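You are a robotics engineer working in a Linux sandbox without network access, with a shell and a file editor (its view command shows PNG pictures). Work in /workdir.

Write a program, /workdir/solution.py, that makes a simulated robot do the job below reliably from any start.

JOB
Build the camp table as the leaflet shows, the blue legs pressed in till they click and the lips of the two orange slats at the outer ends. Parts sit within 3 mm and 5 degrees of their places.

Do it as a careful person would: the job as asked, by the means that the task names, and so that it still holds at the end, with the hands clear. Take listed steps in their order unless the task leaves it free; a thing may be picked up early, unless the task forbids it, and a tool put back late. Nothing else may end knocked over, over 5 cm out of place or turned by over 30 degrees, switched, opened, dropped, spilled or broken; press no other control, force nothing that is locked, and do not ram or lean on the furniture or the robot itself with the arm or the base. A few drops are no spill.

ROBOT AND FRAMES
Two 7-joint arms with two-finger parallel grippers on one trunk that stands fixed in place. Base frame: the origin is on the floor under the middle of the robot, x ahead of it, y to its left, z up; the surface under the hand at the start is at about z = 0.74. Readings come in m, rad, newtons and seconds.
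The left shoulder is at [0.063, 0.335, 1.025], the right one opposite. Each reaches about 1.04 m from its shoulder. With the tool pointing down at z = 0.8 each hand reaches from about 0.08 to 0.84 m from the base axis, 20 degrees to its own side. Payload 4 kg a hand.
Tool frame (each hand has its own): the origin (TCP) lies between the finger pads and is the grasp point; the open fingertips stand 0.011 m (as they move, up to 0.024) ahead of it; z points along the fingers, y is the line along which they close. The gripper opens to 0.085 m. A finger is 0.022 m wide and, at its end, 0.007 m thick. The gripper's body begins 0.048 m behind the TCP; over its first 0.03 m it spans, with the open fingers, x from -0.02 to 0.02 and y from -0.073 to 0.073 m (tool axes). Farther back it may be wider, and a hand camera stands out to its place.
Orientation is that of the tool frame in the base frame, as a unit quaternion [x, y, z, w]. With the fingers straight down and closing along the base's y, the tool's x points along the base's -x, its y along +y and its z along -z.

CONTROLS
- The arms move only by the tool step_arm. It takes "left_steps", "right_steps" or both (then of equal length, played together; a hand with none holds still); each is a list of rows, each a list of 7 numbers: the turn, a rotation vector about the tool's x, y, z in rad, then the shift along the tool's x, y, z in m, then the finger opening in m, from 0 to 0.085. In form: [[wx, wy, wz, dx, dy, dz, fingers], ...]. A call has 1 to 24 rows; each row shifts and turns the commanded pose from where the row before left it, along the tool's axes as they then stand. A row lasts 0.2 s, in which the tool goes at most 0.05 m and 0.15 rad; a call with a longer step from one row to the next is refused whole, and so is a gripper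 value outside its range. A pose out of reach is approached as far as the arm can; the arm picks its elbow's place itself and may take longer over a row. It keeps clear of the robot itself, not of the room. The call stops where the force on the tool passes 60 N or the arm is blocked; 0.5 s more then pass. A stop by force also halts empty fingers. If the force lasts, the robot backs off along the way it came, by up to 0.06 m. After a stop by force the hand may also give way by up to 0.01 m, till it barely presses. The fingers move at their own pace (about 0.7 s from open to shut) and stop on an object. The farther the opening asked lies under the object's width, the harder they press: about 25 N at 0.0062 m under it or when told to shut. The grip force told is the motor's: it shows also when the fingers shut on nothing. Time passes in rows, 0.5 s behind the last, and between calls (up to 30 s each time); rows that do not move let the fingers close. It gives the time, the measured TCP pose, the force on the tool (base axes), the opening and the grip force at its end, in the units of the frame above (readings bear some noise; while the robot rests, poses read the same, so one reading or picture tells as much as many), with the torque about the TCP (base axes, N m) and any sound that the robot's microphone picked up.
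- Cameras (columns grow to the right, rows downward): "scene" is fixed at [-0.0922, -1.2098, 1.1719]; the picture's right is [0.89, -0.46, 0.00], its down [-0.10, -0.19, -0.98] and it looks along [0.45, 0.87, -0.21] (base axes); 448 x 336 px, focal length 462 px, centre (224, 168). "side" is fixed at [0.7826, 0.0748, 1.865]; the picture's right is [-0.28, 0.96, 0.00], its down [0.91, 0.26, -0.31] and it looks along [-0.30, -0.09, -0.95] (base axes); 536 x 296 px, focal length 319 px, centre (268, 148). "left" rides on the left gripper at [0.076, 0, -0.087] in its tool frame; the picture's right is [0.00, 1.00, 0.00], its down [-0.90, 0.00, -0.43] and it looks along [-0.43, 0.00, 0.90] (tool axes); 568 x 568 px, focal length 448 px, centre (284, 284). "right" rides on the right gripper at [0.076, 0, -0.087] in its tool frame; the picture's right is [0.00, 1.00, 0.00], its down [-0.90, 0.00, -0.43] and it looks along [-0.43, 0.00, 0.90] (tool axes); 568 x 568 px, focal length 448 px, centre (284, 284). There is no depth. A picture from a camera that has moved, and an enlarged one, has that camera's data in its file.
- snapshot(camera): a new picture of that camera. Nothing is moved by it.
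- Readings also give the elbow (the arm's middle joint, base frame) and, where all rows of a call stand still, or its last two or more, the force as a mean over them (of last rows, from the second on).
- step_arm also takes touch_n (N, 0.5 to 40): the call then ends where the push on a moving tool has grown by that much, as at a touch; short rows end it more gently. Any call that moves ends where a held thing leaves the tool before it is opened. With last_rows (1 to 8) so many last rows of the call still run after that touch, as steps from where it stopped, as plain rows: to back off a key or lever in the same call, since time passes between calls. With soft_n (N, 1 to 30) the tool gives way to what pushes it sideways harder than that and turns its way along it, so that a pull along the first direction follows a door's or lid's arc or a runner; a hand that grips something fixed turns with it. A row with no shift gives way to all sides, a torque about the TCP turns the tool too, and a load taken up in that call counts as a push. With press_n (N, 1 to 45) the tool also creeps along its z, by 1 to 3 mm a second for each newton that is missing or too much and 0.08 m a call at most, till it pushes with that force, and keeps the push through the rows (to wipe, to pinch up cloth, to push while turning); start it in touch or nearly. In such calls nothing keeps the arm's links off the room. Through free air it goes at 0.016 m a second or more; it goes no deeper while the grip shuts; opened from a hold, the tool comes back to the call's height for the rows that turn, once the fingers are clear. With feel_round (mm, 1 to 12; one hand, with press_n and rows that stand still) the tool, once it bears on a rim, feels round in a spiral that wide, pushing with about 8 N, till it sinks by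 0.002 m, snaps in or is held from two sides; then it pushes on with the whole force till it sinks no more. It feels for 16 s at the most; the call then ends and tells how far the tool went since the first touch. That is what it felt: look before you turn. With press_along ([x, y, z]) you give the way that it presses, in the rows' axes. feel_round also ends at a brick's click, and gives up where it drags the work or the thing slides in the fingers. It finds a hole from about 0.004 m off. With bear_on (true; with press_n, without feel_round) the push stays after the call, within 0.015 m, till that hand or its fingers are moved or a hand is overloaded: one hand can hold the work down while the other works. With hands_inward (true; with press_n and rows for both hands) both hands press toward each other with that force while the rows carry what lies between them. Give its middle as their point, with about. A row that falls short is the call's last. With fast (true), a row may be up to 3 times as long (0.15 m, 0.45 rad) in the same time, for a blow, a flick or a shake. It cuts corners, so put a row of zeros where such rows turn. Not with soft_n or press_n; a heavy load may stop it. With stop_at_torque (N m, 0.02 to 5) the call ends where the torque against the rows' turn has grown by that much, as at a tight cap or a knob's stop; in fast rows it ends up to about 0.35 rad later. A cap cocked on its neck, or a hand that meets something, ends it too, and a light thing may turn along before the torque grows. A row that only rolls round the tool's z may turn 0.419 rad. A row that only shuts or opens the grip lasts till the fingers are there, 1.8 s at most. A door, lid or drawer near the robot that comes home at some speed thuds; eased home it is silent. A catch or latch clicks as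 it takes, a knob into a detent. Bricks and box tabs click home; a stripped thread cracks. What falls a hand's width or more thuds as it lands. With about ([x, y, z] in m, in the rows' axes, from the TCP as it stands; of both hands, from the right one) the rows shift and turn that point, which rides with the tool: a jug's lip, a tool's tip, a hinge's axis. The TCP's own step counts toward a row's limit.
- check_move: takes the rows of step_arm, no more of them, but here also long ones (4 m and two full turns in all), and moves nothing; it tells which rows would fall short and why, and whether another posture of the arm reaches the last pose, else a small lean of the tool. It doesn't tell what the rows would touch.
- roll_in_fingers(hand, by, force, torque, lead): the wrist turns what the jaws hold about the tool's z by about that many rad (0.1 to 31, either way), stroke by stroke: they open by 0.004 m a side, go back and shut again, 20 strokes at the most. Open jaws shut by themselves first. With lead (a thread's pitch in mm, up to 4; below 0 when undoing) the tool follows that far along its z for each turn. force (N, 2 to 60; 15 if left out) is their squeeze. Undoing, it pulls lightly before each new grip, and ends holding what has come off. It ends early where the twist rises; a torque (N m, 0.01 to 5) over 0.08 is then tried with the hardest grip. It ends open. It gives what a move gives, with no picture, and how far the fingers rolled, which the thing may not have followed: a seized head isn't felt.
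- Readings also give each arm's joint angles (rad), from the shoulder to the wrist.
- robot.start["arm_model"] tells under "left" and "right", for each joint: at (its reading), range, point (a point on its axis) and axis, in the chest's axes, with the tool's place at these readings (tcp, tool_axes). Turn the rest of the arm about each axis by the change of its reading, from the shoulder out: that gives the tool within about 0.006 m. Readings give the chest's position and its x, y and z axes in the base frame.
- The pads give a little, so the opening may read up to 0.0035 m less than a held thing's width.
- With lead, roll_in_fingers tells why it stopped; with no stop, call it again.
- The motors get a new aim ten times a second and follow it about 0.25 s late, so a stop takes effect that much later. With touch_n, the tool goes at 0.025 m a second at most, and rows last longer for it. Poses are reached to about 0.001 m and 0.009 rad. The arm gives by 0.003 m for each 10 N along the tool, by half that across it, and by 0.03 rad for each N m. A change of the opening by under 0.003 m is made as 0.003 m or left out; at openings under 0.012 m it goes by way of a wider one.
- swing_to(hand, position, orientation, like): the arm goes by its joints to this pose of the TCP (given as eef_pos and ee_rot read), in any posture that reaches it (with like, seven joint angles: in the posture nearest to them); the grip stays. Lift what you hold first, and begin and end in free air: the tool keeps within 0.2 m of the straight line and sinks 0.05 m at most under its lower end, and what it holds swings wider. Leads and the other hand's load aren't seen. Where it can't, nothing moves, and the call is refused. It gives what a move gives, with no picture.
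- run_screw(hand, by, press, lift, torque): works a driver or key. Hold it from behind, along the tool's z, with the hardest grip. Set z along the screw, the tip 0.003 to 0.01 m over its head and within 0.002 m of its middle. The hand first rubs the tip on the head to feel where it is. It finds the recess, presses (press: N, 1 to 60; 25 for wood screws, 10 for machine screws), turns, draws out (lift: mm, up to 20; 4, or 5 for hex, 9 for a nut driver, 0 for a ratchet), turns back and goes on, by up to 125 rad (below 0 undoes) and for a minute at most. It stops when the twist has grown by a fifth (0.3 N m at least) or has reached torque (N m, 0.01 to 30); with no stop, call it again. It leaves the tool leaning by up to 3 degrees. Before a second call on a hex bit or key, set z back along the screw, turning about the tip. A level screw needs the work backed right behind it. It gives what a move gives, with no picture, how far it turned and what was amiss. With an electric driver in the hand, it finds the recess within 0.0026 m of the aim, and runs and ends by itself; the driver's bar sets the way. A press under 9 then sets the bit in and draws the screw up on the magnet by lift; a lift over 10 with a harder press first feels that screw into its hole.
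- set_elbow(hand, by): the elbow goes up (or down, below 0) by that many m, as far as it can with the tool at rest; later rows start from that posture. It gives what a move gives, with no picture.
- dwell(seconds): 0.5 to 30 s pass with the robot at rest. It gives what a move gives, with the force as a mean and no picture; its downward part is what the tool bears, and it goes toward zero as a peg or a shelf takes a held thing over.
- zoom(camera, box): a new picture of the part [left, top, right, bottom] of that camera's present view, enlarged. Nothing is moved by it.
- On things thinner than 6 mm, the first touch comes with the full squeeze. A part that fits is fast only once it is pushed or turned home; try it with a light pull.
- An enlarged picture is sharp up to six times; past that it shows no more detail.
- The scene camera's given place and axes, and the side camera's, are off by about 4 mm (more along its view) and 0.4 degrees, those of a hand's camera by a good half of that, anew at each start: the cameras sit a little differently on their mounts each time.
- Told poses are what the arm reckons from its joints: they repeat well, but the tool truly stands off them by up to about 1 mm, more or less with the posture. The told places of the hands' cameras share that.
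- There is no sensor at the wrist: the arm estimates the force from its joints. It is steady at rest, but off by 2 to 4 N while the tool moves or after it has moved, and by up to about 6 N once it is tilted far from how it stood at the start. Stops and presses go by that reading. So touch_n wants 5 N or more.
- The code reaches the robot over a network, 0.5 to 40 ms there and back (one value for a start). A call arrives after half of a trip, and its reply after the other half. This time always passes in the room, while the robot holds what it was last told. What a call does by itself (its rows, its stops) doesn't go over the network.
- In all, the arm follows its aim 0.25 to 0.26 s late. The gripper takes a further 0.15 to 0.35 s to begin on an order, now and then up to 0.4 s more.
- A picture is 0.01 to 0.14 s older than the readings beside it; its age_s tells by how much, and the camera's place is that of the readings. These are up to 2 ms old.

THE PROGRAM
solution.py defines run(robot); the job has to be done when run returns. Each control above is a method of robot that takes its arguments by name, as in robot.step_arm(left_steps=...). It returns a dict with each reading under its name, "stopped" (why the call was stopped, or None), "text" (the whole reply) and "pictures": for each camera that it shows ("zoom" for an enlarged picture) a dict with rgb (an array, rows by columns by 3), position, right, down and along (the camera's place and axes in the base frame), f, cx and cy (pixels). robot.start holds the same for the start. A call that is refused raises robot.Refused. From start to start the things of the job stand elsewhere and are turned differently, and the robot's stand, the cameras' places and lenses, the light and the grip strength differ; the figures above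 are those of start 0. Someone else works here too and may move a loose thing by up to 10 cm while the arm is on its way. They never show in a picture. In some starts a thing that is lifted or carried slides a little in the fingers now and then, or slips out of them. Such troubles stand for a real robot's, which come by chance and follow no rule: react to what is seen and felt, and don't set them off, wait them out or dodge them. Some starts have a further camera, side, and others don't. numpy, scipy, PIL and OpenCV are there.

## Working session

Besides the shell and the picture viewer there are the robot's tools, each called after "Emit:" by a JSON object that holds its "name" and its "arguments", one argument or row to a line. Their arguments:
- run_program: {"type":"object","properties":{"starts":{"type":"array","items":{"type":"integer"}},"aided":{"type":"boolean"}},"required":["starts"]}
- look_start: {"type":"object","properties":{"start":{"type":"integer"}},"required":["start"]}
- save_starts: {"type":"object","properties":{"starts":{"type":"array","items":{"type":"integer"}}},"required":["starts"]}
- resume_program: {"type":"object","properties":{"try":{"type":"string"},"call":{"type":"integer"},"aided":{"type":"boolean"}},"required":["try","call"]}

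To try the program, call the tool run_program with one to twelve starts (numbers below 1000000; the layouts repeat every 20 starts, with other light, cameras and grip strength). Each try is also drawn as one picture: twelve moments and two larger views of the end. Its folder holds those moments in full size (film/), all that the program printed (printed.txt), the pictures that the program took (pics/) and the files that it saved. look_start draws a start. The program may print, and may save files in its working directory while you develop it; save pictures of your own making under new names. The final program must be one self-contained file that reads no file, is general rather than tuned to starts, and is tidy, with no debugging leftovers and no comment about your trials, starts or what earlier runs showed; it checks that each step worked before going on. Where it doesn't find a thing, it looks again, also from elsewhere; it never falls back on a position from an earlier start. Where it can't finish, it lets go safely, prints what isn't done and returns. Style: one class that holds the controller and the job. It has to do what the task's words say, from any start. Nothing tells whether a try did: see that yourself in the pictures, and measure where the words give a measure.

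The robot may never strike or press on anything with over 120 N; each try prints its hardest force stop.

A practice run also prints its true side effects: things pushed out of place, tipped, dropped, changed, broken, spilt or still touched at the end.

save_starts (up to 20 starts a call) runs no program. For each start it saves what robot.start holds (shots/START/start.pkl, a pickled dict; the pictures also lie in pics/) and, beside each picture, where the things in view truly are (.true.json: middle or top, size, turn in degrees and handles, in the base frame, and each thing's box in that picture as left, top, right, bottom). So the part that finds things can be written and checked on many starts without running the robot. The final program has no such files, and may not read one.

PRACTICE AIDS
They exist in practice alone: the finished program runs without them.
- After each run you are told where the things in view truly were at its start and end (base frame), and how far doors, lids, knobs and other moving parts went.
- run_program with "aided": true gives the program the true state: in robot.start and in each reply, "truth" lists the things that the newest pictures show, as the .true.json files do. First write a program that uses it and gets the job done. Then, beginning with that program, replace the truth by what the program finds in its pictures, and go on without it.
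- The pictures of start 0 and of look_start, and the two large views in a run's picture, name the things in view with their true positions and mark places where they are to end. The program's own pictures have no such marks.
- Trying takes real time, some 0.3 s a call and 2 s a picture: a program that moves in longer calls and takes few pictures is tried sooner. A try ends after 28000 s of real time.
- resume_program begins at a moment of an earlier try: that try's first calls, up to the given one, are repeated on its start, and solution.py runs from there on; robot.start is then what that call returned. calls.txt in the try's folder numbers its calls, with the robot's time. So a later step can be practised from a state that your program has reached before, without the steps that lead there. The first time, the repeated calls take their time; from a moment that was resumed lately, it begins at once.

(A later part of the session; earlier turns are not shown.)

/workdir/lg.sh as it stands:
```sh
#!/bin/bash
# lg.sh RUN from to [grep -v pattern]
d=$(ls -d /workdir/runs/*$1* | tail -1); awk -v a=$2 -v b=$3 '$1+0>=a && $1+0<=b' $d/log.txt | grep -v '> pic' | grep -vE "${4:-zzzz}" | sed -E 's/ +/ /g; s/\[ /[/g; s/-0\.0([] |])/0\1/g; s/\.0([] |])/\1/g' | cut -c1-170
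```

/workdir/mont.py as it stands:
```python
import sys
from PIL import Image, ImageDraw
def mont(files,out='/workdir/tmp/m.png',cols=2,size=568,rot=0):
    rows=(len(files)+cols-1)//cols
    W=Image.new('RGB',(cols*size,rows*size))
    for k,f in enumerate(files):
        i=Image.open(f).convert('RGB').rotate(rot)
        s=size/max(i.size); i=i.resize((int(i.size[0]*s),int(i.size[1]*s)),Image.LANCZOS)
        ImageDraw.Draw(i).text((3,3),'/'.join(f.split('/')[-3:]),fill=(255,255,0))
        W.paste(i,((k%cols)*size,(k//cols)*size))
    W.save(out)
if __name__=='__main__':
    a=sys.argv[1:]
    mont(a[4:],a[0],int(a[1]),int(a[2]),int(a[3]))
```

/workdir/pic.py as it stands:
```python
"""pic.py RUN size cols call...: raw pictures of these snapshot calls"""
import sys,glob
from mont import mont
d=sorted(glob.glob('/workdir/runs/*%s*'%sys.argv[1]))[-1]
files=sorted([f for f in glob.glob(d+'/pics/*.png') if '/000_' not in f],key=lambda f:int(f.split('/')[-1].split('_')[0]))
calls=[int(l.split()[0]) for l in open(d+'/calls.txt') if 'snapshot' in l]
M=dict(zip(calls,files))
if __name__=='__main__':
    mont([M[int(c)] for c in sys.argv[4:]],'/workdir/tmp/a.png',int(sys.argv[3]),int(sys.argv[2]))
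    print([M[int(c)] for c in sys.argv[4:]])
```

Emit:
{"name": "run_program", "arguments": {
  "starts": [141,146,143,148,138,151,161,166]
}}

```text
start 141: the program ran to its end; ended at 745 s after 638 calls; force stops 0; side effects: none; picture: runs/026_start141/film.png
truly, at the start (base frame, m): table spine middle [0.542, -0.038, 0.767], turned -47.0 degrees; black table skid middle [0.769, 0.395, 0.767], turned 87.0 degrees; pegged table rail middle [0.699, 0.006, 0.77], turned -90.0 degrees; black table skid middle [0.803, -0.368, 0.762], turned -100.0 degrees; pegged table rail middle [0.749, 0.005, 0.77], turned -90.0 degrees; bamboo slat middle [0.567, 0.412, 0.769], turned -90.0 degrees; bamboo slat middle [0.566, 0.344, 0.769], turned -90.0 degrees; bamboo slat middle [0.566, 0.276, 0.769], turned -90.0 degrees; bamboo slat middle [0.563, -0.174, 0.769], turned -90.0 degrees; bamboo slat middle [0.562, -0.242, 0.769], turned -90.0 degrees; orange edge slat middle [0.565, 0.208, 0.773], turned -90.0 degrees; orange edge slat middle [0.562, -0.31, 0.773], turned -90.0 degrees; blue table leg middle [0.476, -0.383, 0.813], turned -90.0 degrees; blue table leg middle [0.531, -0.383, 0.813], turned -90.0 degrees; blue table leg middle [0.586, -0.384, 0.813], turned -90.0 degrees; blue table leg middle [0.641, -0.384, 0.813], turned -90.0 degrees
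truly, at the end (base frame, m): table spine middle [0.537, 0.017, 0.767], turned -90.0 degrees; black table skid middle [0.537, 0.123, 0.767], turned 89.0 degrees; pegged table rail middle [0.468, 0.019, 0.854], turned 90.0 degrees; black table skid middle [0.537, -0.088, 0.767], turned -91.0 degrees; pegged table rail middle [0.607, 0.016, 0.854], turned -90.0 degrees; bamboo slat middle [0.537, -0.067, 0.863], turned -92.0 degrees; bamboo slat middle [0.538, 0.101, 0.863], turned -91.0 degrees; bamboo slat middle [0.537, 0.059, 0.863], turned -91.0 degrees; bamboo slat middle [0.537, 0.017, 0.863], turned -91.0 degrees; bamboo slat middle [0.537, -0.025, 0.863], turned -91.0 degrees; orange edge slat middle [0.537, 0.144, 0.868], turned 89.0 degrees; orange edge slat middle [0.537, -0.109, 0.868], turned -91.0 degrees; blue table leg middle [0.467, -0.087, 0.808], turned -62.0 degrees; blue table leg middle [0.607, -0.089, 0.808], turned -62.0 degrees; blue table leg middle [0.467, 0.124, 0.808], turned -32.0 degrees; blue table leg middle [0.607, 0.121, 0.808], turned -61.0 degrees
the table is built

start 146: the program ran to its end; ended at 941 s after 739 calls; force stops 0; side effects: none; picture: runs/026_start146/film.png
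truly, at the start (base frame, m): table spine middle [0.528, 0.067, 0.767], turned 32.0 degrees; black table skid middle [0.821, 0.424, 0.76], turned 68.0 degrees; pegged table rail middle [0.693, 0.102, 0.77], turned -89.0 degrees; black table skid middle [0.787, -0.209, 0.763], turned 32.0 degrees; pegged table rail middle [0.743, 0.103, 0.77], turned -89.0 degrees; bamboo slat middle [0.549, 0.504, 0.769], turned -89.0 degrees; bamboo slat middle [0.55, 0.436, 0.769], turned -89.0 degrees; bamboo slat middle [0.552, 0.368, 0.769], turned -89.0 degrees; bamboo slat middle [0.562, -0.082, 0.769], turned -89.0 degrees; bamboo slat middle [0.563, -0.15, 0.769], turned -89.0 degrees; orange edge slat middle [0.553, 0.3, 0.773], turned -89.0 degrees; orange edge slat middle [0.565, -0.218, 0.773], turned -89.0 degrees; blue table leg middle [0.481, -0.293, 0.813], turned -89.0 degrees; blue table leg middle [0.536, -0.292, 0.813], turned -89.0 degrees; blue table leg middle [0.591, -0.291, 0.813], turned -89.0 degrees; blue table leg middle [0.646, -0.289, 0.813], turned -89.0 degrees
truly, at the end (base frame, m): table spine middle [0.531, 0.108, 0.767], turned 92.0 degrees; black table skid middle [0.527, 0.213, 0.767], turned -88.0 degrees; pegged table rail middle [0.461, 0.106, 0.854], turned -88.0 degrees; black table skid middle [0.535, 0.003, 0.767], turned -88.0 degrees; pegged table rail middle [0.601, 0.11, 0.854], turned 92.0 degrees; bamboo slat middle [0.534, 0.024, 0.863], turned -88.0 degrees; bamboo slat middle [0.528, 0.192, 0.863], turned -88.0 degrees; bamboo slat middle [0.53, 0.15, 0.863], turned -88.0 degrees; bamboo slat middle [0.531, 0.108, 0.863], turned -88.0 degrees; bamboo slat middle [0.533, 0.066, 0.863], turned -88.0 degrees; orange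 edge slat middle [0.527, 0.234, 0.868], turned 92.0 degrees; orange edge slat middle [0.535, -0.018, 0.868], turned -88.0 degrees; blue table leg middle [0.597, 0.215, 0.808], turned 2.0 degrees; blue table leg middle [0.605, 0.005, 0.808], turned -57.0 degrees; blue table leg middle [0.465, 0.0, 0.808], turned -57.0 degrees; blue table leg middle [0.457, 0.211, 0.808], turned -26.0 degrees
setback: the skid left the left hand
setback: the skid left the right hand
the table is built

start 143: the program ran to its end; ended at 904 s after 727 calls; force stops 0; side effects: none; picture: runs/026_start143/film.png
truly, at the start (base frame, m): table spine middle [0.534, 0.044, 0.767], turned 35.0 degrees; black table skid middle [0.823, 0.437, 0.761], turned -101.0 degrees; pegged table rail middle [0.695, 0.099, 0.77], turned -91.0 degrees; black table skid middle [0.83, -0.196, 0.76], turned -120.0 degrees; pegged table rail middle [0.787, 0.038, 0.749], turned 91.0 degrees; bamboo slat middle [0.565, 0.506, 0.769], turned -91.0 degrees; bamboo slat middle [0.564, 0.438, 0.769], turned -91.0 degrees; bamboo slat middle [0.563, 0.37, 0.769], turned -91.0 degrees; bamboo slat middle [0.558, -0.08, 0.769], turned -91.0 degrees; bamboo slat middle [0.557, -0.148, 0.769], turned -91.0 degrees; orange edge slat middle [0.563, 0.302, 0.773], turned -91.0 degrees; orange edge slat middle [0.556, -0.216, 0.773], turned -91.0 degrees; blue table leg middle [0.47, -0.288, 0.813], turned -91.0 degrees; blue table leg middle [0.525, -0.289, 0.813], turned -91.0 degrees; blue table leg middle [0.58, -0.289, 0.813], turned -91.0 degrees; blue table leg middle [0.635, -0.29, 0.813], turned -91.0 degrees
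truly, at the end (base frame, m): table spine middle [0.535, 0.111, 0.767], turned 89.0 degrees; black table skid middle [0.537, 0.216, 0.767], turned 89.0 degrees; pegged table rail middle [0.465, 0.111, 0.854], turned -91.0 degrees; black table skid middle [0.533, 0.006, 0.767], turned -91.0 degrees; pegged table rail middle [0.606, 0.11, 0.854], turned 89.0 degrees; bamboo slat middle [0.534, 0.027, 0.863], turned -90.0 degrees; bamboo slat middle [0.537, 0.194, 0.863], turned -90.0 degrees; bamboo slat middle [0.536, 0.153, 0.863], turned -91.0 degrees; bamboo slat middle [0.535, 0.11, 0.863], turned -91.0 degrees; bamboo slat middle [0.534, 0.069, 0.863], turned -90.0 degrees; orange edge slat middle [0.538, 0.237, 0.868], turned 90.0 degrees; orange edge slat middle [0.533, -0.015, 0.868], turned -90.0 degrees; blue table leg middle [0.607, 0.215, 0.808], turned -61.0 degrees; blue table leg middle [0.463, 0.007, 0.808], turned -61.0 degrees; blue table leg middle [0.467, 0.217, 0.808], turned -31.0 degrees; slat rest middle [0.564, 0.404, 0.759], turned -91.0 degrees
setback: the left hand met something on its way to the rail
the table is built

start 148: the program ran to its end; ended at 1008 s after 764 calls; force stops 0; side effects: none; picture: runs/026_start148/film.png
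truly, at the start (base frame, m): table spine middle [0.359, -0.017, 0.767], turned -92.0 degrees; black table skid middle [0.541, 0.327, 0.767], turned -28.0 degrees; pegged table rail middle [0.504, -0.057, 0.77], turned -90.0 degrees; black table skid middle [0.608, -0.412, 0.763], turned -95.0 degrees; pegged table rail middle [0.54, -0.045, 0.77], turned 89.0 degrees; bamboo slat middle [0.366, 0.347, 0.769], turned -90.0 degrees; bamboo slat middle [0.366, 0.279, 0.769], turned -90.0 degrees; bamboo slat middle [0.367, 0.211, 0.769], turned -90.0 degrees; bamboo slat middle [0.37, -0.239, 0.769], turned -90.0 degrees; bamboo slat middle [0.37, -0.307, 0.769], turned -90.0 degrees; orange edge slat middle [0.367, 0.143, 0.773], turned -90.0 degrees; orange edge slat middle [0.371, -0.375, 0.773], turned -90.0 degrees; blue table leg middle [0.286, -0.448, 0.813], turned -90.0 degrees; blue table leg middle [0.341, -0.448, 0.813], turned -90.0 degrees; blue table leg middle [0.396, -0.448, 0.813], turned -90.0 degrees; blue table leg middle [0.451, -0.447, 0.813], turned -90.0 degrees
truly, at the end (base frame, m): table spine middle [0.37, -0.048, 0.767], turned -89.0 degrees; black table skid middle [0.371, -0.154, 0.767], turned -90.0 degrees; pegged table rail middle [0.44, -0.048, 0.854], turned -89.0 degrees; black table skid middle [0.369, 0.057, 0.767], turned -90.0 degrees; pegged table rail middle [0.301, -0.049, 0.854], turned 91.0 degrees; bamboo slat middle [0.372, -0.133, 0.863], turned -90.0 degrees; bamboo slat middle [0.37, 0.035, 0.863], turned -90.0 degrees; bamboo slat middle [0.37, -0.007, 0.863], turned -90.0 degrees; bamboo slat middle [0.37, -0.048, 0.863], turned -90.0 degrees; bamboo slat middle [0.371, -0.091, 0.863], turned -89.0 degrees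; orange edge slat middle [0.369, 0.078, 0.868], turned 90.0 degrees; orange edge slat middle [0.372, -0.175, 0.868], turned -90.0 degrees; blue table leg middle [0.301, -0.154, 0.808], turned -29.0 degrees; blue table leg middle [0.441, -0.153, 0.808], turned -29.0 degrees; blue table leg middle [0.439, 0.058, 0.808], turned 1.0 degrees; blue table leg middle [0.299, 0.056, 0.808], turned 1.0 degrees
setback: the skid is no longer where it was
setback: the bamboo left the left hand
the table is built

start 138: the program ran to its end; ended at 762 s after 651 calls; force stops 0; side effects: none; picture: runs/026_start138/film.png
truly, at the start (base frame, m): table spine middle [0.587, -0.041, 0.767], turned 64.0 degrees; black table skid middle [0.687, 0.317, 0.767], turned -5.0 degrees; pegged table rail middle [0.414, -0.033, 0.77], turned -113.0 degrees; black table skid middle [0.769, -0.384, 0.761], turned -112.0 degrees; pegged table rail middle [0.699, -0.045, 0.77], turned -89.0 degrees; bamboo slat middle [0.51, 0.358, 0.769], turned -89.0 degrees; bamboo slat middle [0.511, 0.29, 0.769], turned -89.0 degrees; bamboo slat middle [0.511, 0.222, 0.769], turned -89.0 degrees; bamboo slat middle [0.515, -0.228, 0.769], turned -89.0 degrees; bamboo slat middle [0.516, -0.296, 0.769], turned -89.0 degrees; orange edge slat middle [0.512, 0.154, 0.773], turned -89.0 degrees; orange edge slat middle [0.517, -0.364, 0.773], turned -89.0 degrees; blue table leg middle [0.432, -0.438, 0.813], turned -89.0 degrees; blue table leg middle [0.487, -0.437, 0.813], turned -89.0 degrees; blue table leg middle [0.542, -0.437, 0.813], turned -89.0 degrees; blue table leg middle [0.597, -0.436, 0.813], turned -89.0 degrees
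truly, at the end (base frame, m): table spine middle [0.582, -0.036, 0.767], turned 91.0 degrees; black table skid middle [0.58, 0.07, 0.767], turned -89.0 degrees; pegged table rail middle [0.512, -0.037, 0.854], turned -89.0 degrees; black table skid middle [0.583, -0.141, 0.767], turned -89.0 degrees; pegged table rail middle [0.652, -0.034, 0.854], turned -89.0 degrees; bamboo slat middle [0.583, -0.119, 0.863], turned 91.0 degrees; bamboo slat middle [0.581, 0.048, 0.863], turned -89.0 degrees; bamboo slat middle [0.581, 0.007, 0.863], turned -89.0 degrees; bamboo slat middle [0.582, -0.035, 0.863], turned -89.0 degrees; bamboo slat middle [0.582, -0.077, 0.863], turned -89.0 degrees; orange edge slat middle [0.58, 0.091, 0.868], turned 92.0 degrees; orange edge slat middle [0.584, -0.162, 0.868], turned -89.0 degrees; blue table leg middle [0.513, -0.142, 0.808], turned -58.0 degrees; blue table leg middle [0.653, -0.139, 0.808], turned -58.0 degrees; blue table leg middle [0.51, 0.068, 0.808], turned -58.0 degrees; blue table leg middle [0.65, 0.071, 0.808], turned -59.0 degrees
the table is built

start 151: the program ran to its end; ended at 845 s after 693 calls; force stops 0; side effects: none; picture: runs/026_start151/film.png
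truly, at the start (base frame, m): table spine middle [0.547, 0.037, 0.767], turned 148.0 degrees; black table skid middle [0.824, 0.388, 0.762], turned -110.0 degrees; pegged table rail middle [0.713, 0.055, 0.77], turned -90.0 degrees; black table skid middle [0.803, -0.303, 0.764], turned 129.0 degrees; pegged table rail middle [0.763, 0.055, 0.77], turned -90.0 degrees; bamboo slat middle [0.579, 0.46, 0.769], turned -90.0 degrees; bamboo slat middle [0.579, 0.392, 0.769], turned -90.0 degrees; bamboo slat middle [0.579, 0.324, 0.769], turned -90.0 degrees; bamboo slat middle [0.578, -0.126, 0.769], turned -90.0 degrees; bamboo slat middle [0.578, -0.194, 0.769], turned -90.0 degrees; orange edge slat middle [0.578, 0.256, 0.773], turned -90.0 degrees; orange edge slat middle [0.578, -0.262, 0.773], turned -90.0 degrees; blue table leg middle [0.493, -0.335, 0.813], turned -90.0 degrees; blue table leg middle [0.548, -0.335, 0.813], turned -90.0 degrees; blue table leg middle [0.603, -0.335, 0.813], turned -90.0 degrees; blue table leg middle [0.658, -0.335, 0.813], turned -90.0 degrees
truly, at the end (base frame, m): table spine middle [0.551, 0.064, 0.767], turned 90.0 degrees; black table skid middle [0.55, -0.041, 0.767], turned -90.0 degrees; pegged table rail middle [0.482, 0.065, 0.854], turned 90.0 degrees; black table skid middle [0.552, 0.169, 0.767], turned 89.0 degrees; pegged table rail middle [0.621, 0.063, 0.854], turned -90.0 degrees; bamboo slat middle [0.551, -0.02, 0.863], turned -91.0 degrees; bamboo slat middle [0.552, 0.148, 0.863], turned -91.0 degrees; bamboo slat middle [0.552, 0.106, 0.863], turned -91.0 degrees; bamboo slat middle [0.551, 0.064, 0.863], turned -91.0 degrees; bamboo slat middle [0.551, 0.021, 0.863], turned -91.0 degrees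; orange edge slat middle [0.552, 0.19, 0.868], turned 89.0 degrees; orange edge slat middle [0.55, -0.062, 0.868], turned -90.0 degrees; blue table leg middle [0.482, 0.17, 0.808], turned -30.0 degrees; blue table leg middle [0.62, -0.042, 0.808], turned -61.0 degrees; blue table leg middle [0.622, 0.168, 0.808], turned -61.0 degrees; blue table leg middle [0.48, -0.04, 0.808], turned -61.0 degrees
the table is built

start 161: the program ran to its end; ended at 800 s after 675 calls; force stops 0; side effects: none; picture: runs/026_start161/film.png
truly, at the start (base frame, m): table spine middle [0.542, -0.038, 0.767], turned -47.0 degrees; black table skid middle [0.768, 0.396, 0.767], turned 87.0 degrees; pegged table rail middle [0.699, 0.006, 0.77], turned -90.0 degrees; black table skid middle [0.804, -0.368, 0.762], turned -100.0 degrees; pegged table rail middle [0.749, 0.006, 0.77], turned -90.0 degrees; bamboo slat middle [0.566, 0.412, 0.769], turned -90.0 degrees; bamboo slat middle [0.566, 0.344, 0.769], turned -90.0 degrees; bamboo slat middle [0.566, 0.276, 0.769], turned -90.0 degrees; bamboo slat middle [0.563, -0.174, 0.769], turned -90.0 degrees; bamboo slat middle [0.562, -0.242, 0.769], turned -90.0 degrees; orange edge slat middle [0.565, 0.208, 0.773], turned -90.0 degrees; orange edge slat middle [0.562, -0.31, 0.773], turned -90.0 degrees; blue table leg middle [0.477, -0.383, 0.813], turned -90.0 degrees; blue table leg middle [0.532, -0.383, 0.813], turned -90.0 degrees; blue table leg middle [0.587, -0.383, 0.813], turned -90.0 degrees; blue table leg middle [0.642, -0.384, 0.813], turned -90.0 degrees
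truly, at the end (base frame, m): table spine middle [0.536, 0.017, 0.767], turned -90.0 degrees; black table skid middle [0.536, 0.123, 0.767], turned 90.0 degrees; pegged table rail middle [0.466, 0.017, 0.854], turned 90.0 degrees; black table skid middle [0.536, -0.088, 0.767], turned -90.0 degrees; pegged table rail middle [0.606, 0.018, 0.854], turned -90.0 degrees; bamboo slat middle [0.536, -0.067, 0.863], turned -90.0 degrees; bamboo slat middle [0.536, 0.102, 0.863], turned -90.0 degrees; bamboo slat middle [0.537, 0.059, 0.863], turned -90.0 degrees; bamboo slat middle [0.537, 0.017, 0.863], turned -90.0 degrees; bamboo slat middle [0.536, -0.025, 0.863], turned -90.0 degrees; orange edge slat middle [0.537, 0.143, 0.868], turned 90.0 degrees; orange edge slat middle [0.536, -0.109, 0.868], turned -90.0 degrees; blue table leg middle [0.466, -0.088, 0.808], turned -60.0 degrees; blue table leg middle [0.606, -0.088, 0.808], turned -61.0 degrees; blue table leg middle [0.466, 0.122, 0.808], turned -29.0 degrees; blue table leg middle [0.606, 0.123, 0.808], turned -60.0 degrees
the table is built

start 166: the program ran to its end; ended at 796 s after 650 calls; force stops 0; side effects: none; picture: runs/026_start166/film.png
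truly, at the start (base frame, m): table spine middle [0.528, 0.067, 0.767], turned 32.0 degrees; black table skid middle [0.821, 0.424, 0.76], turned 68.0 degrees; pegged table rail middle [0.693, 0.102, 0.77], turned -89.0 degrees; black table skid middle [0.787, -0.209, 0.763], turned 32.0 degrees; pegged table rail middle [0.743, 0.103, 0.77], turned -89.0 degrees; bamboo slat middle [0.549, 0.504, 0.769], turned -89.0 degrees; bamboo slat middle [0.55, 0.436, 0.769], turned -89.0 degrees; bamboo slat middle [0.552, 0.368, 0.769], turned -89.0 degrees; bamboo slat middle [0.562, -0.082, 0.769], turned -89.0 degrees; bamboo slat middle [0.563, -0.15, 0.769], turned -89.0 degrees; orange edge slat middle [0.553, 0.3, 0.773], turned -89.0 degrees; orange edge slat middle [0.565, -0.218, 0.773], turned -89.0 degrees; blue table leg middle [0.481, -0.293, 0.813], turned -89.0 degrees; blue table leg middle [0.536, -0.292, 0.813], turned -89.0 degrees; blue table leg middle [0.591, -0.291, 0.813], turned -89.0 degrees; blue table leg middle [0.646, -0.289, 0.813], turned -89.0 degrees
truly, at the end (base frame, m): table spine middle [0.532, 0.108, 0.767], turned 91.0 degrees; black table skid middle [0.53, 0.213, 0.767], turned -90.0 degrees; pegged table rail middle [0.462, 0.107, 0.854], turned -89.0 degrees; black table skid middle [0.534, 0.002, 0.767], turned 90.0 degrees; pegged table rail middle [0.602, 0.108, 0.854], turned 91.0 degrees; bamboo slat middle [0.534, 0.023, 0.863], turned -89.0 degrees; bamboo slat middle [0.532, 0.192, 0.863], turned -89.0 degrees; bamboo slat middle [0.532, 0.15, 0.863], turned -90.0 degrees; bamboo slat middle [0.532, 0.107, 0.863], turned -90.0 degrees; bamboo slat middle [0.533, 0.066, 0.863], turned -89.0 degrees; orange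 edge slat middle [0.531, 0.234, 0.868], turned 91.0 degrees; orange edge slat middle [0.534, -0.019, 0.868], turned -90.0 degrees; blue table leg middle [0.6, 0.214, 0.808], turned -2.0 degrees; blue table leg middle [0.464, 0.002, 0.808], turned -58.0 degrees; blue table leg middle [0.604, 0.003, 0.808], turned -42.0 degrees; blue table leg middle [0.46, 0.213, 0.808], turned -28.0 degrees
the table is built
```

```bash
cd /workdir; cp -r src old/src_026; for s in 146 143 148; do echo == $s; ./lg.sh 026_start$s 0 9999 | grep -E 'SETBACK|END|SHORT|REFUSED|WAYOUT|regrasp|shove|find_frame' | cut -c1-150; done; ./lg.sh 026_start146 80 135 'sfit|weight' | cut -c1-140 | head -70
```

```text
== 146
 112 SETBACK the skid left the left hand
 151 SETBACK the skid left the right hand
 739 END t=838
== 143
 349 SETBACK the left hand met something on its way to the rail
 398 regrasp left [603.7 109 848.8|0 0 88.9] 
 727 END t=801
== 148
 98 SETBACK the skid is no longer where it was
 530 SETBACK the bamboo left the left hand
 764 END t=957
 80 > l 1 [564.2 242.5 783.1|-180 30 1] F [-2.9 0.2 0.7] w 17.9 q7 -0.16 
 81 > l 1 [564.2 242.5 783.1|-180 30 1] F [-3.6 0.2 2.9] w 17.9 q7 -0.16 
 83 fit skid v1 [523.4 241.9 767.6|0 -0.1 -179.2] d [-0.9 -0.1 0.5] 0.1 n325 s0.54 x0.56 
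 83 fit spine v2 [528.7 107.7 767.1|0 0 91.2] d [-0.3 0.1 0. ] 0.1 n254 s0.71 x0.56 
 83 fit spine v2 [528.7 107.7 767.1|0 0 91.2] d [-0. -0. 0.] 0 n254 s0.71 x0.56 
 84 > l 1 [565.3 240.8 783.1|-180 30 1] F [-3.5 1.8 4.2] w 17.9 q7 -0.16 
 86 fit skid v1 [524.9 240.2 767.6|-0.1 -0.1 -179.3] d [-0. -0. 0.] 0.1 n325 s0.55 x0.58 
 86 fit spine v2 [528.8 107.7 767.1|0 0 91.2] d [0. -0. 0.] 0 n255 s0.73 x0.55 
 86 fit spine v2 [528.8 107.7 767.1|0 0 91.2] d [0. 0. 0.] 0 n255 s0.73 x0.55 
 87 > l 1 [565.6 240.7 783.1|179.9 30 0.9] F [-3.8 0.2 3.6] w 17.9 q7 -0.16 
 89 fit skid v1 [525 240.2 767.6|0 -0.1 -179.3] d [-0. -0. -0.] 0 n325 s0.54 x0.57 
 89 fit spine v2 [528.8 107.7 767.1|0 0 91.2] d [-0. 0. 0.] 0 n255 s0.72 x0.56 
 89 fit spine v2 [528.8 107.7 767.1|0 0 91.2] d [-0. 0. 0.] 0 n255 s0.72 x0.56 
 89 feed left [23.9 -999.7 -0. ] 0.013 0.017 
 90 > l 5 [566.8 228.3 783.1|-180 30 1] F [-1.7 0.8 1.9] w 17.9 q7 -0.18 
 91 > l 5 [566.4 211.9 782.9|-180 30 1] F [-0.8 1. 2.1] w 17.9 q7 -0.21 
 91 feed = True
 92 > l 1 [566.4 211.9 782.9|-180 30 1] F [-1.4 0.8 3.8] w 17.9 q7 -0.21 
 92 let_go left 
 93 > l 1 [566.1 212.4 781.8|-180 30 1] F [-3.1 0.1 -0.2] w 28 q7 -0.20 
 94 > l 2 [586.1 212.8 816.6|-180 30 1] F [-2.4 0.6 -0.4] w 28 q7 -0.21 
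 94 confirm left skid[526 211.1 767.2|-0.1 -0.1 -179.2] (skid,1) 
 95 > l 1 [600.9 213 842.6|-180 30 1] F [-2.4 -0.5 -0.2] w 60 q7 -0.21 
 98 > l 5 [525.9 212 906.9|179.9 -0.1 1] F [-0.7 0.4 -0.3] w 60 q7 -0.30 
 100 fit spine v2 [530.9 105.3 767.1|0 0 92.6] d [2.2 -2.4 -0. ] 1.4 n772 s0.50 x0.47 
 100 fit spine v2 [530.9 105.3 767.1|0 0 92.6] d [0. -0. 0.] 0 n772 s0.50 x0.46 
 100 fit skid v2 [526.3 211.3 767.8|0.4 0 -179.2] d [0.4 0.2 0.6] 0.6 n929 s0.62 x0.71 
 100 fill (skid,-1) t=194 clock=165
 100 plan_any 1 items 1 items 
 100 plan_any = plan(left 6.8 way[-52.9 0 15.2|180 -42 0]38)
 100 take left skid[786.2 -209 763.6|-9.8 7.2 -59.1] way[-52.9 0 15.2|180 -42 0]38 
 101 > l 13 [741.1 -104.1 873.9|168.4 -33.9 -51.9] F [1.5 -1.5 -0.8] w 38.1 q7 0.59 
 103 fit skid v1 [786.4 -208.5 762.4|-12.1 7 -59.1] d [0.3 0.5 -1.2] 2.3 n610 s0.60 x0.52 
 104 > l 2 [755.8 -141.5 815.9|165.7 -33.8 -50] F [-0.2 -0.7 -0.3] w 38.1 q7 0.60 
 106 fit skid v1 [786.4 -208.2 763.2|-12.3 7.2 -59.1] d [-0. 0.3 0.8] 0.3 n445 s0.60 x0.54 
 106 fit skid v2 [786.4 -208.2 763.1|-12.2 7.2 -59.1] d [0. -0. -0.1] 0.2 n1057 s0.60 x0.53 
 106 fit skid v2 [786.4 -208.2 763.1|-12.2 7.2 -59.1] d [-0. -0. -0.] 0 n1057 s0.60 x0.53 
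 106 fit skid v2 [787.4 -208.2 763|77.5 6.9 -59.2] d [0.9 -0. -0.1] 0.4 n985 s0.40 x0.26 
 106 fit skid v2 [788.1 -207.5 763.4|-103.6 6.9 -60.4] d [1.6 0.7 0.2] 1.8 n992 s0.32 x0.25 
 107 > l 1 [758.8 -144.8 809.8|165.8 -33.7 -49.9] F [0.6 -0.6 -0.4] w 38.1 q7 0.60 
 108 > l 4 [763.9 -163.4 783.7|165.8 -33.7 -49.9] F [0.6 -0.7 -1.3] w 38.1 q7 0.60 
 109 > l 1 [763.8 -163.4 783.3|165.7 -33.8 -50] F [0.3 -0.6 0.1] w 20.3 q7 0.60 
 109 take = True
 110 > l 3 [764.2 -163.6 814.8|165.7 -33.8 -50] F [0.9 -0.8 -1.3] w 18.9 q7 0.58 
 110 insert left (skid,-1) [0 0 0|0 0 0] 
 110 line_up left (skid,-1) [0 0 0|0 0 0] [1.3 -28. -0. ] 
 111 > l 17 [762 -162.5 821.1|165.7 -33.7 -50] F [0.4 -0.1 0.7] w 0 q7 0.57 in row 1 (left hand): the held thing left the tool; the comman 
 112 SETBACK the skid left the left hand
 112 withdraw 
 113 > l 1 [762 -162.6 821.4|165.7 -33.8 -50] F [-0.2 -0.9 -0.9] w 28 q7 0.57 
 114 > l 3 [754 -158.8 860.6|165.7 -33.8 -50] F [0.5 0. 0.2] w 28 q7 0.55 
 114 review 
 115 > l 21 [358.9 519.7 1021.2|-179.9 0.2 17.4] F [0.2 0.6 -0.2] w 28 q7 0.26 
 116 > r 10 [646.2 -238.2 1010|179.9 -25 -0.1] F [0.2 0.8 -0.5] w 85.1 q7 -0.23 
 119 > r 4 [784 -239.3 1008.7|179.9 -25 0] F [-1.5 1.3 -0.5] w 85.1 q7 -0.14 
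 122 > r 5 [783.4 -79.8 1009.9|179.9 -25 0] F [2.4 -0.6 0.4] w 85.1 q7 -0.39 
 125 > r 4 [644.2 -79.6 1009|179.8 -25 0.2] F [-1.1 0.6 -1.3] w 85.1 q7 -0.55 
 128 > r 7 [420.1 24.3 1008.8|179.9 -25.2 0] F [0.2 0.9 -1.7] w 85.1 q7 -1.16 
 131 > r 4 [559.2 25.3 1010.1|179.8 -25.1 0.2] F [-1.2 -0.6 -1.2] w 85.1 q7 -0.84 
 134 > r 4 [558.3 185.3 1008.7|179.9 -25 0] F [-1.2 -0.1 0. ] w 85.1 q7 -0.95 
```

```bash
cd /workdir; ./lg.sh 026_start146 137 215 'sfit|weight|fit ' | cut -c1-140 | head -60; echo; ./lg.sh 026_start166 95 130 'sfit|weight|fit ' | cut -c1-140 | head -24; for s in 146 166; do ./lg.sh 026_start$s 0 60 | grep -E 'missing' | tr ' ' '\n' | grep -A4 skid | tr '\n' ' '; echo; done
```

```text
 137 > r 4 [420 184.2 1009.5|179.9 -25 0] F [-0.3 0.1 -1. ] w 85.1 q7 -1.19 
 139 take_stock 8 items 
 139 find_parts 8 items 
 139 check_built 8 items 
 139 check_loose 8 items 
 139 check_loose = False
 139 orange[564.2 -218.2 769.6|0 0.2 -178.7] orange[552.8 300 768.9|0.3 -0.2 -178.7] bamboo[562.5 -150.3 769.2|-0.3 -0.2 1.3] bamboo[561 -82
 139 mat [597 99.8 755.1|0 0 1.3] ['[823.3 130.7 740|0 0 -3.1]']
 139 finish_started 
 139 fill (skid,-1) t=243 clock=212
 139 plan_any 1 items 1 items 
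 139 plan_any = plan(right 4.6 way[32 0 16.1|180 0 0]26)
 139 take right skid[795 -192.3 752.7|1.2 -0.1 -81.5] way[32 0 16.1|180 0 0]26 
 140 > r 14 [772.7 -228.6 875.4|-167.8 0.1 -81.5] F [-0.5 1.4 -1. ] w 26.4 q7 -1.42 
 143 > r 2 [789.8 -225.6 807.5|-168.8 0.1 -81.5] F [-0.3 -0.4 -0.1] w 26.4 q7 -1.43 
 146 > r 1 [791.8 -226.1 800.2|-169.3 0.1 -81.4] F [-0.1 0.1 -0.4] w 26.4 q7 -1.43 
 147 > r 4 [797.9 -224.7 768.4|-169.4 0 -81.4] F [0.1 -0.3 0.8] w 26.4 q7 -1.43 
 148 > r 1 [798 -224.5 769.1|-169.3 0.1 -81.4] F [0.7 0.2 1.5] w 17.9 q7 -1.43 
 148 take = True
 149 > r 3 [797.9 -224.6 797.8|-169.4 0 -81.4] F [0. -0.5 -3.5] w 17.9 q7 -1.44 
 149 insert right (skid,-1) [0 0 0|0 0 0] 
 149 line_up right (skid,-1) [0 0 0|0 0 0] [1.1 -28. 0. ] 
 150 > r 16 [779.5 -209.6 839.7|-170.1 -1.2 -74.9] F [0.7 -0.1 -1.5] w 0 q7 -1.36 in row 5 (right hand): the held thing left the tool; the c
 151 SETBACK the skid left the right hand
 151 withdraw 
 152 > r 1 [779.4 -209.1 839.8|-170.2 -1.1 -75] F [0.4 -0.2 -1.2] w 28 q7 -1.36 
 153 > r 3 [780 -209.8 879.5|-170.3 -1.1 -75] F [0.1 -0.8 -1.4] w 28 q7 -1.37 
 153 review 
 154 > r 13 [668.9 -289.4 1009.9|179.8 -25.1 0.1] F [-0.8 -0.9 -1.5] w 85.1 q7 -0.10 
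 157 > r 4 [809.4 -289.8 1009.2|179.8 -25 0.1] F [-2.9 0.7 -1. ] w 85.1 q7 -0.07 
 160 > r 5 [808.6 -130.2 1010.2|-179.9 -25.1 0] F [-1.1 0.2 -3. ] w 85.1 q7 -0.31 
 163 > r 4 [669.7 -129.9 1010.6|-179.9 -25.1 0] F [-0.9 0.7 -1.4] w 85.1 q7 -0.44 
 166 > r 8 [420 24.6 1009.4|-179.8 -25.2 -0.2] F [-0.1 1.1 0.4] w 85.1 q7 -1.18 
 169 > r 4 [559.1 24.2 1009.1|-179.9 -25 0] F [-0.5 1.6 1.8] w 85.1 q7 -0.87 
 172 > r 5 [558.6 184.4 1008.8|179.9 -25 0] F [-1.2 0.5 0. ] w 85.1 q7 -0.96 
 175 > r 4 [420.1 184.1 1008.7|-179.9 -25.1 0] F [-0.3 1.5 -1.4] w 85.1 q7 -1.21 
 177 take_stock 8 items 
 177 find_parts 8 items 
 177 check_built 8 items 
 177 check_loose 8 items 
 177 check_loose = False
 177 orange[564.1 -218.4 769.5|0.5 0.1 -178.7] orange[552.6 300 768.8|0.6 -0.2 -178.7] bamboo[562.5 -150.3 769.4|-0.1 -0.1 1.3] bamboo[561 -
 177 mat [597 99.8 755.1|0 0 1.3] ['[823.3 130.7 740|0 0 -3.1]']
 177 finish_started 
 177 fill (skid,-1) t=289 clock=269
 177 plan_any 1 items 1 items 
 177 plan_any = plan(right 5.3 way[-40.2 0 16.5|180 30 180]38)
 177 take right skid[806 -202.1 752.9|-1 0 85.8] way[-40.2 0 16.5|180 30 180]38 
 178 > r 18 [783.5 -295.7 863.6|-179 30.2 -93.8] F [-0.5 0.5 -0.8] w 38.1 q7 -1.45 
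 181 > r 2 [794.5 -261 803.3|-179 30 -93.7] F [0.8 -0.2 -0.9] w 38.1 q7 -1.45 
 184 > r 1 [801.4 -257.8 796.6|-178.8 29.9 -93.6] F [0.3 0.6 -1.3] w 38.1 q7 -1.49 
 185 > r 4 [803.2 -242 769|-178.9 30 -93.6] F [2.2 0.4 -0.7] w 38.1 q7 -1.48 
 186 > r 1 [803.1 -242.2 768.7|-178.9 30 -93.6] F [2.3 0.2 -0.2] w 17.9 q7 -1.48 
 186 take = True
 187 > r 3 [803.3 -242.4 799.2|-178.9 29.9 -93.6] F [1. 0. -1.7] w 17.9 q7 -1.51 
 187 insert right (skid,-1) [0 0 0|0 0 0] 
 187 line_up right (skid,-1) [0 0 0|0 0 0] [1.2 -28. 0. ] 
 188 > r 24 [653.2 -146.7 919.9|-171.5 -21.2 26.3] F [1.7 0.3 -1.7] w 17.9 q7 0.36 
 189 > r 24 [495.1 -29.2 919.4|180 30.3 -177.9] F [0.5 0.4 -0.1] w 17.9 q7 1.55 
 190 > r 4 [494.2 -28.3 809.2|180 29.9 -177.5] F [0.2 0.3 -0.7] w 17.9 q7 1.08 

 95 fill (skid,-1) t=187 clock=160
 95 plan_any 1 items 1 items 
 95 plan_any = plan(left 6.4 way[-42.9 0 15.2|180 -42 0]38)
 95 take left skid[786.4 -209 761.4|-8.2 6.8 -59] way[-42.9 0 15.2|180 -42 0]38 
 96 > l 13 [744.3 -113 869.9|169.9 -34.5 -52.5] F [1.3 0.1 -1.7] w 38 q7 0.58 
 99 > l 2 [761.3 -148.9 814.2|166.7 -34 -50.5] F [1.9 0.2 -0.5] w 38 q7 0.59 
 102 > l 1 [763 -154.1 810|165.9 -33.4 -50] F [2.2 0.2 -0.4] w 38 q7 0.58 
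 103 > l 4 [768 -172.5 784.1|166 -33.6 -50.1] F [2. -0.9 -0.4] w 38 q7 0.59 
 104 > l 1 [768 -172.4 784.1|166 -33.6 -49.9] F [2.4 -0.9 -0.6] w 17.9 q7 0.59 
 104 take = True
 105 > l 3 [767.6 -171.9 813.5|166.1 -33.6 -49.9] F [1.5 -0.9 -0.4] w 17.9 q7 0.56 
 105 insert left (skid,-1) [0 0 0|0 0 0] 
 105 line_up left (skid,-1) [0 0 0|0 0 0] [0.9 -28. 0. ] 
 106 set_elbow [0.46, 1.52, -0.5, 0.02, 0.02, 1.19, 0.56] left [440. 149.9 1050.1]
 106 > l 0 [767.6 -171.9 813.5|166.1 -33.6 -49.9] F [1.5 -0.7 -0.6] w 17.9 q7 0.56 
 107 > l 16 [492.7 -28.2 847.7|179.9 -41.8 1.7] F [3.4 0.8 -0.8] w 17.9 q7 -0.99 
 108 > l 2 [492.1 -27.4 807.7|179.9 -41.8 1.7] F [3.7 1.1 0.7] w 17.9 q7 -1.01 
 111 set_elbow [1.16, 0.79, 0.22, 1.93, 1.48, 0.47, -2.44] left [185. 57.9 1321. ]
 111 > l 0 [493.1 -28.4 807.9|179.9 -41.8 1.7] F [2.2 2.4 -1.7] w 17.9 q7 -2.44 
 112 > l 3 [490.8 -24.3 809.9|179.9 -41.8 1.3] F [3.3 0.6 -0.4] w 17.9 q7 -2.46 
 113 > l 1 [490.4 -25.6 789.1|179.9 -41.8 1.1] F [2.6 0.4 0. ] w 17.9 q7 -2.57 
 114 > l 2 [491.3 -25.4 783.2|179.9 -41.9 1.1] F [1.9 0.2 -0.1] w 17.9 q7 -2.60 
 115 > l 1 [491.1 -24.9 783.1|179.9 -41.9 1.1] F [1.7 2. -0.5] w 22 q7 -2.61 
 116 > l 1 [491.1 -25 783.1|179.9 -41.9 1.1] F [1.7 1.8 -0.4] w 17.9 q7 -2.61 
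```

```bash
cd /workdir; python pic.py 026_start146 380 4 103 106 118 121
```

```text
['/workdir/runs/026_start146/pics/123_left.png', '/workdir/runs/026_start146/pics/126_left.png', '/workdir/runs/026_start146/pics/140_right.png', '/workdir/runs/026_start146/pics/144_right.png']
```

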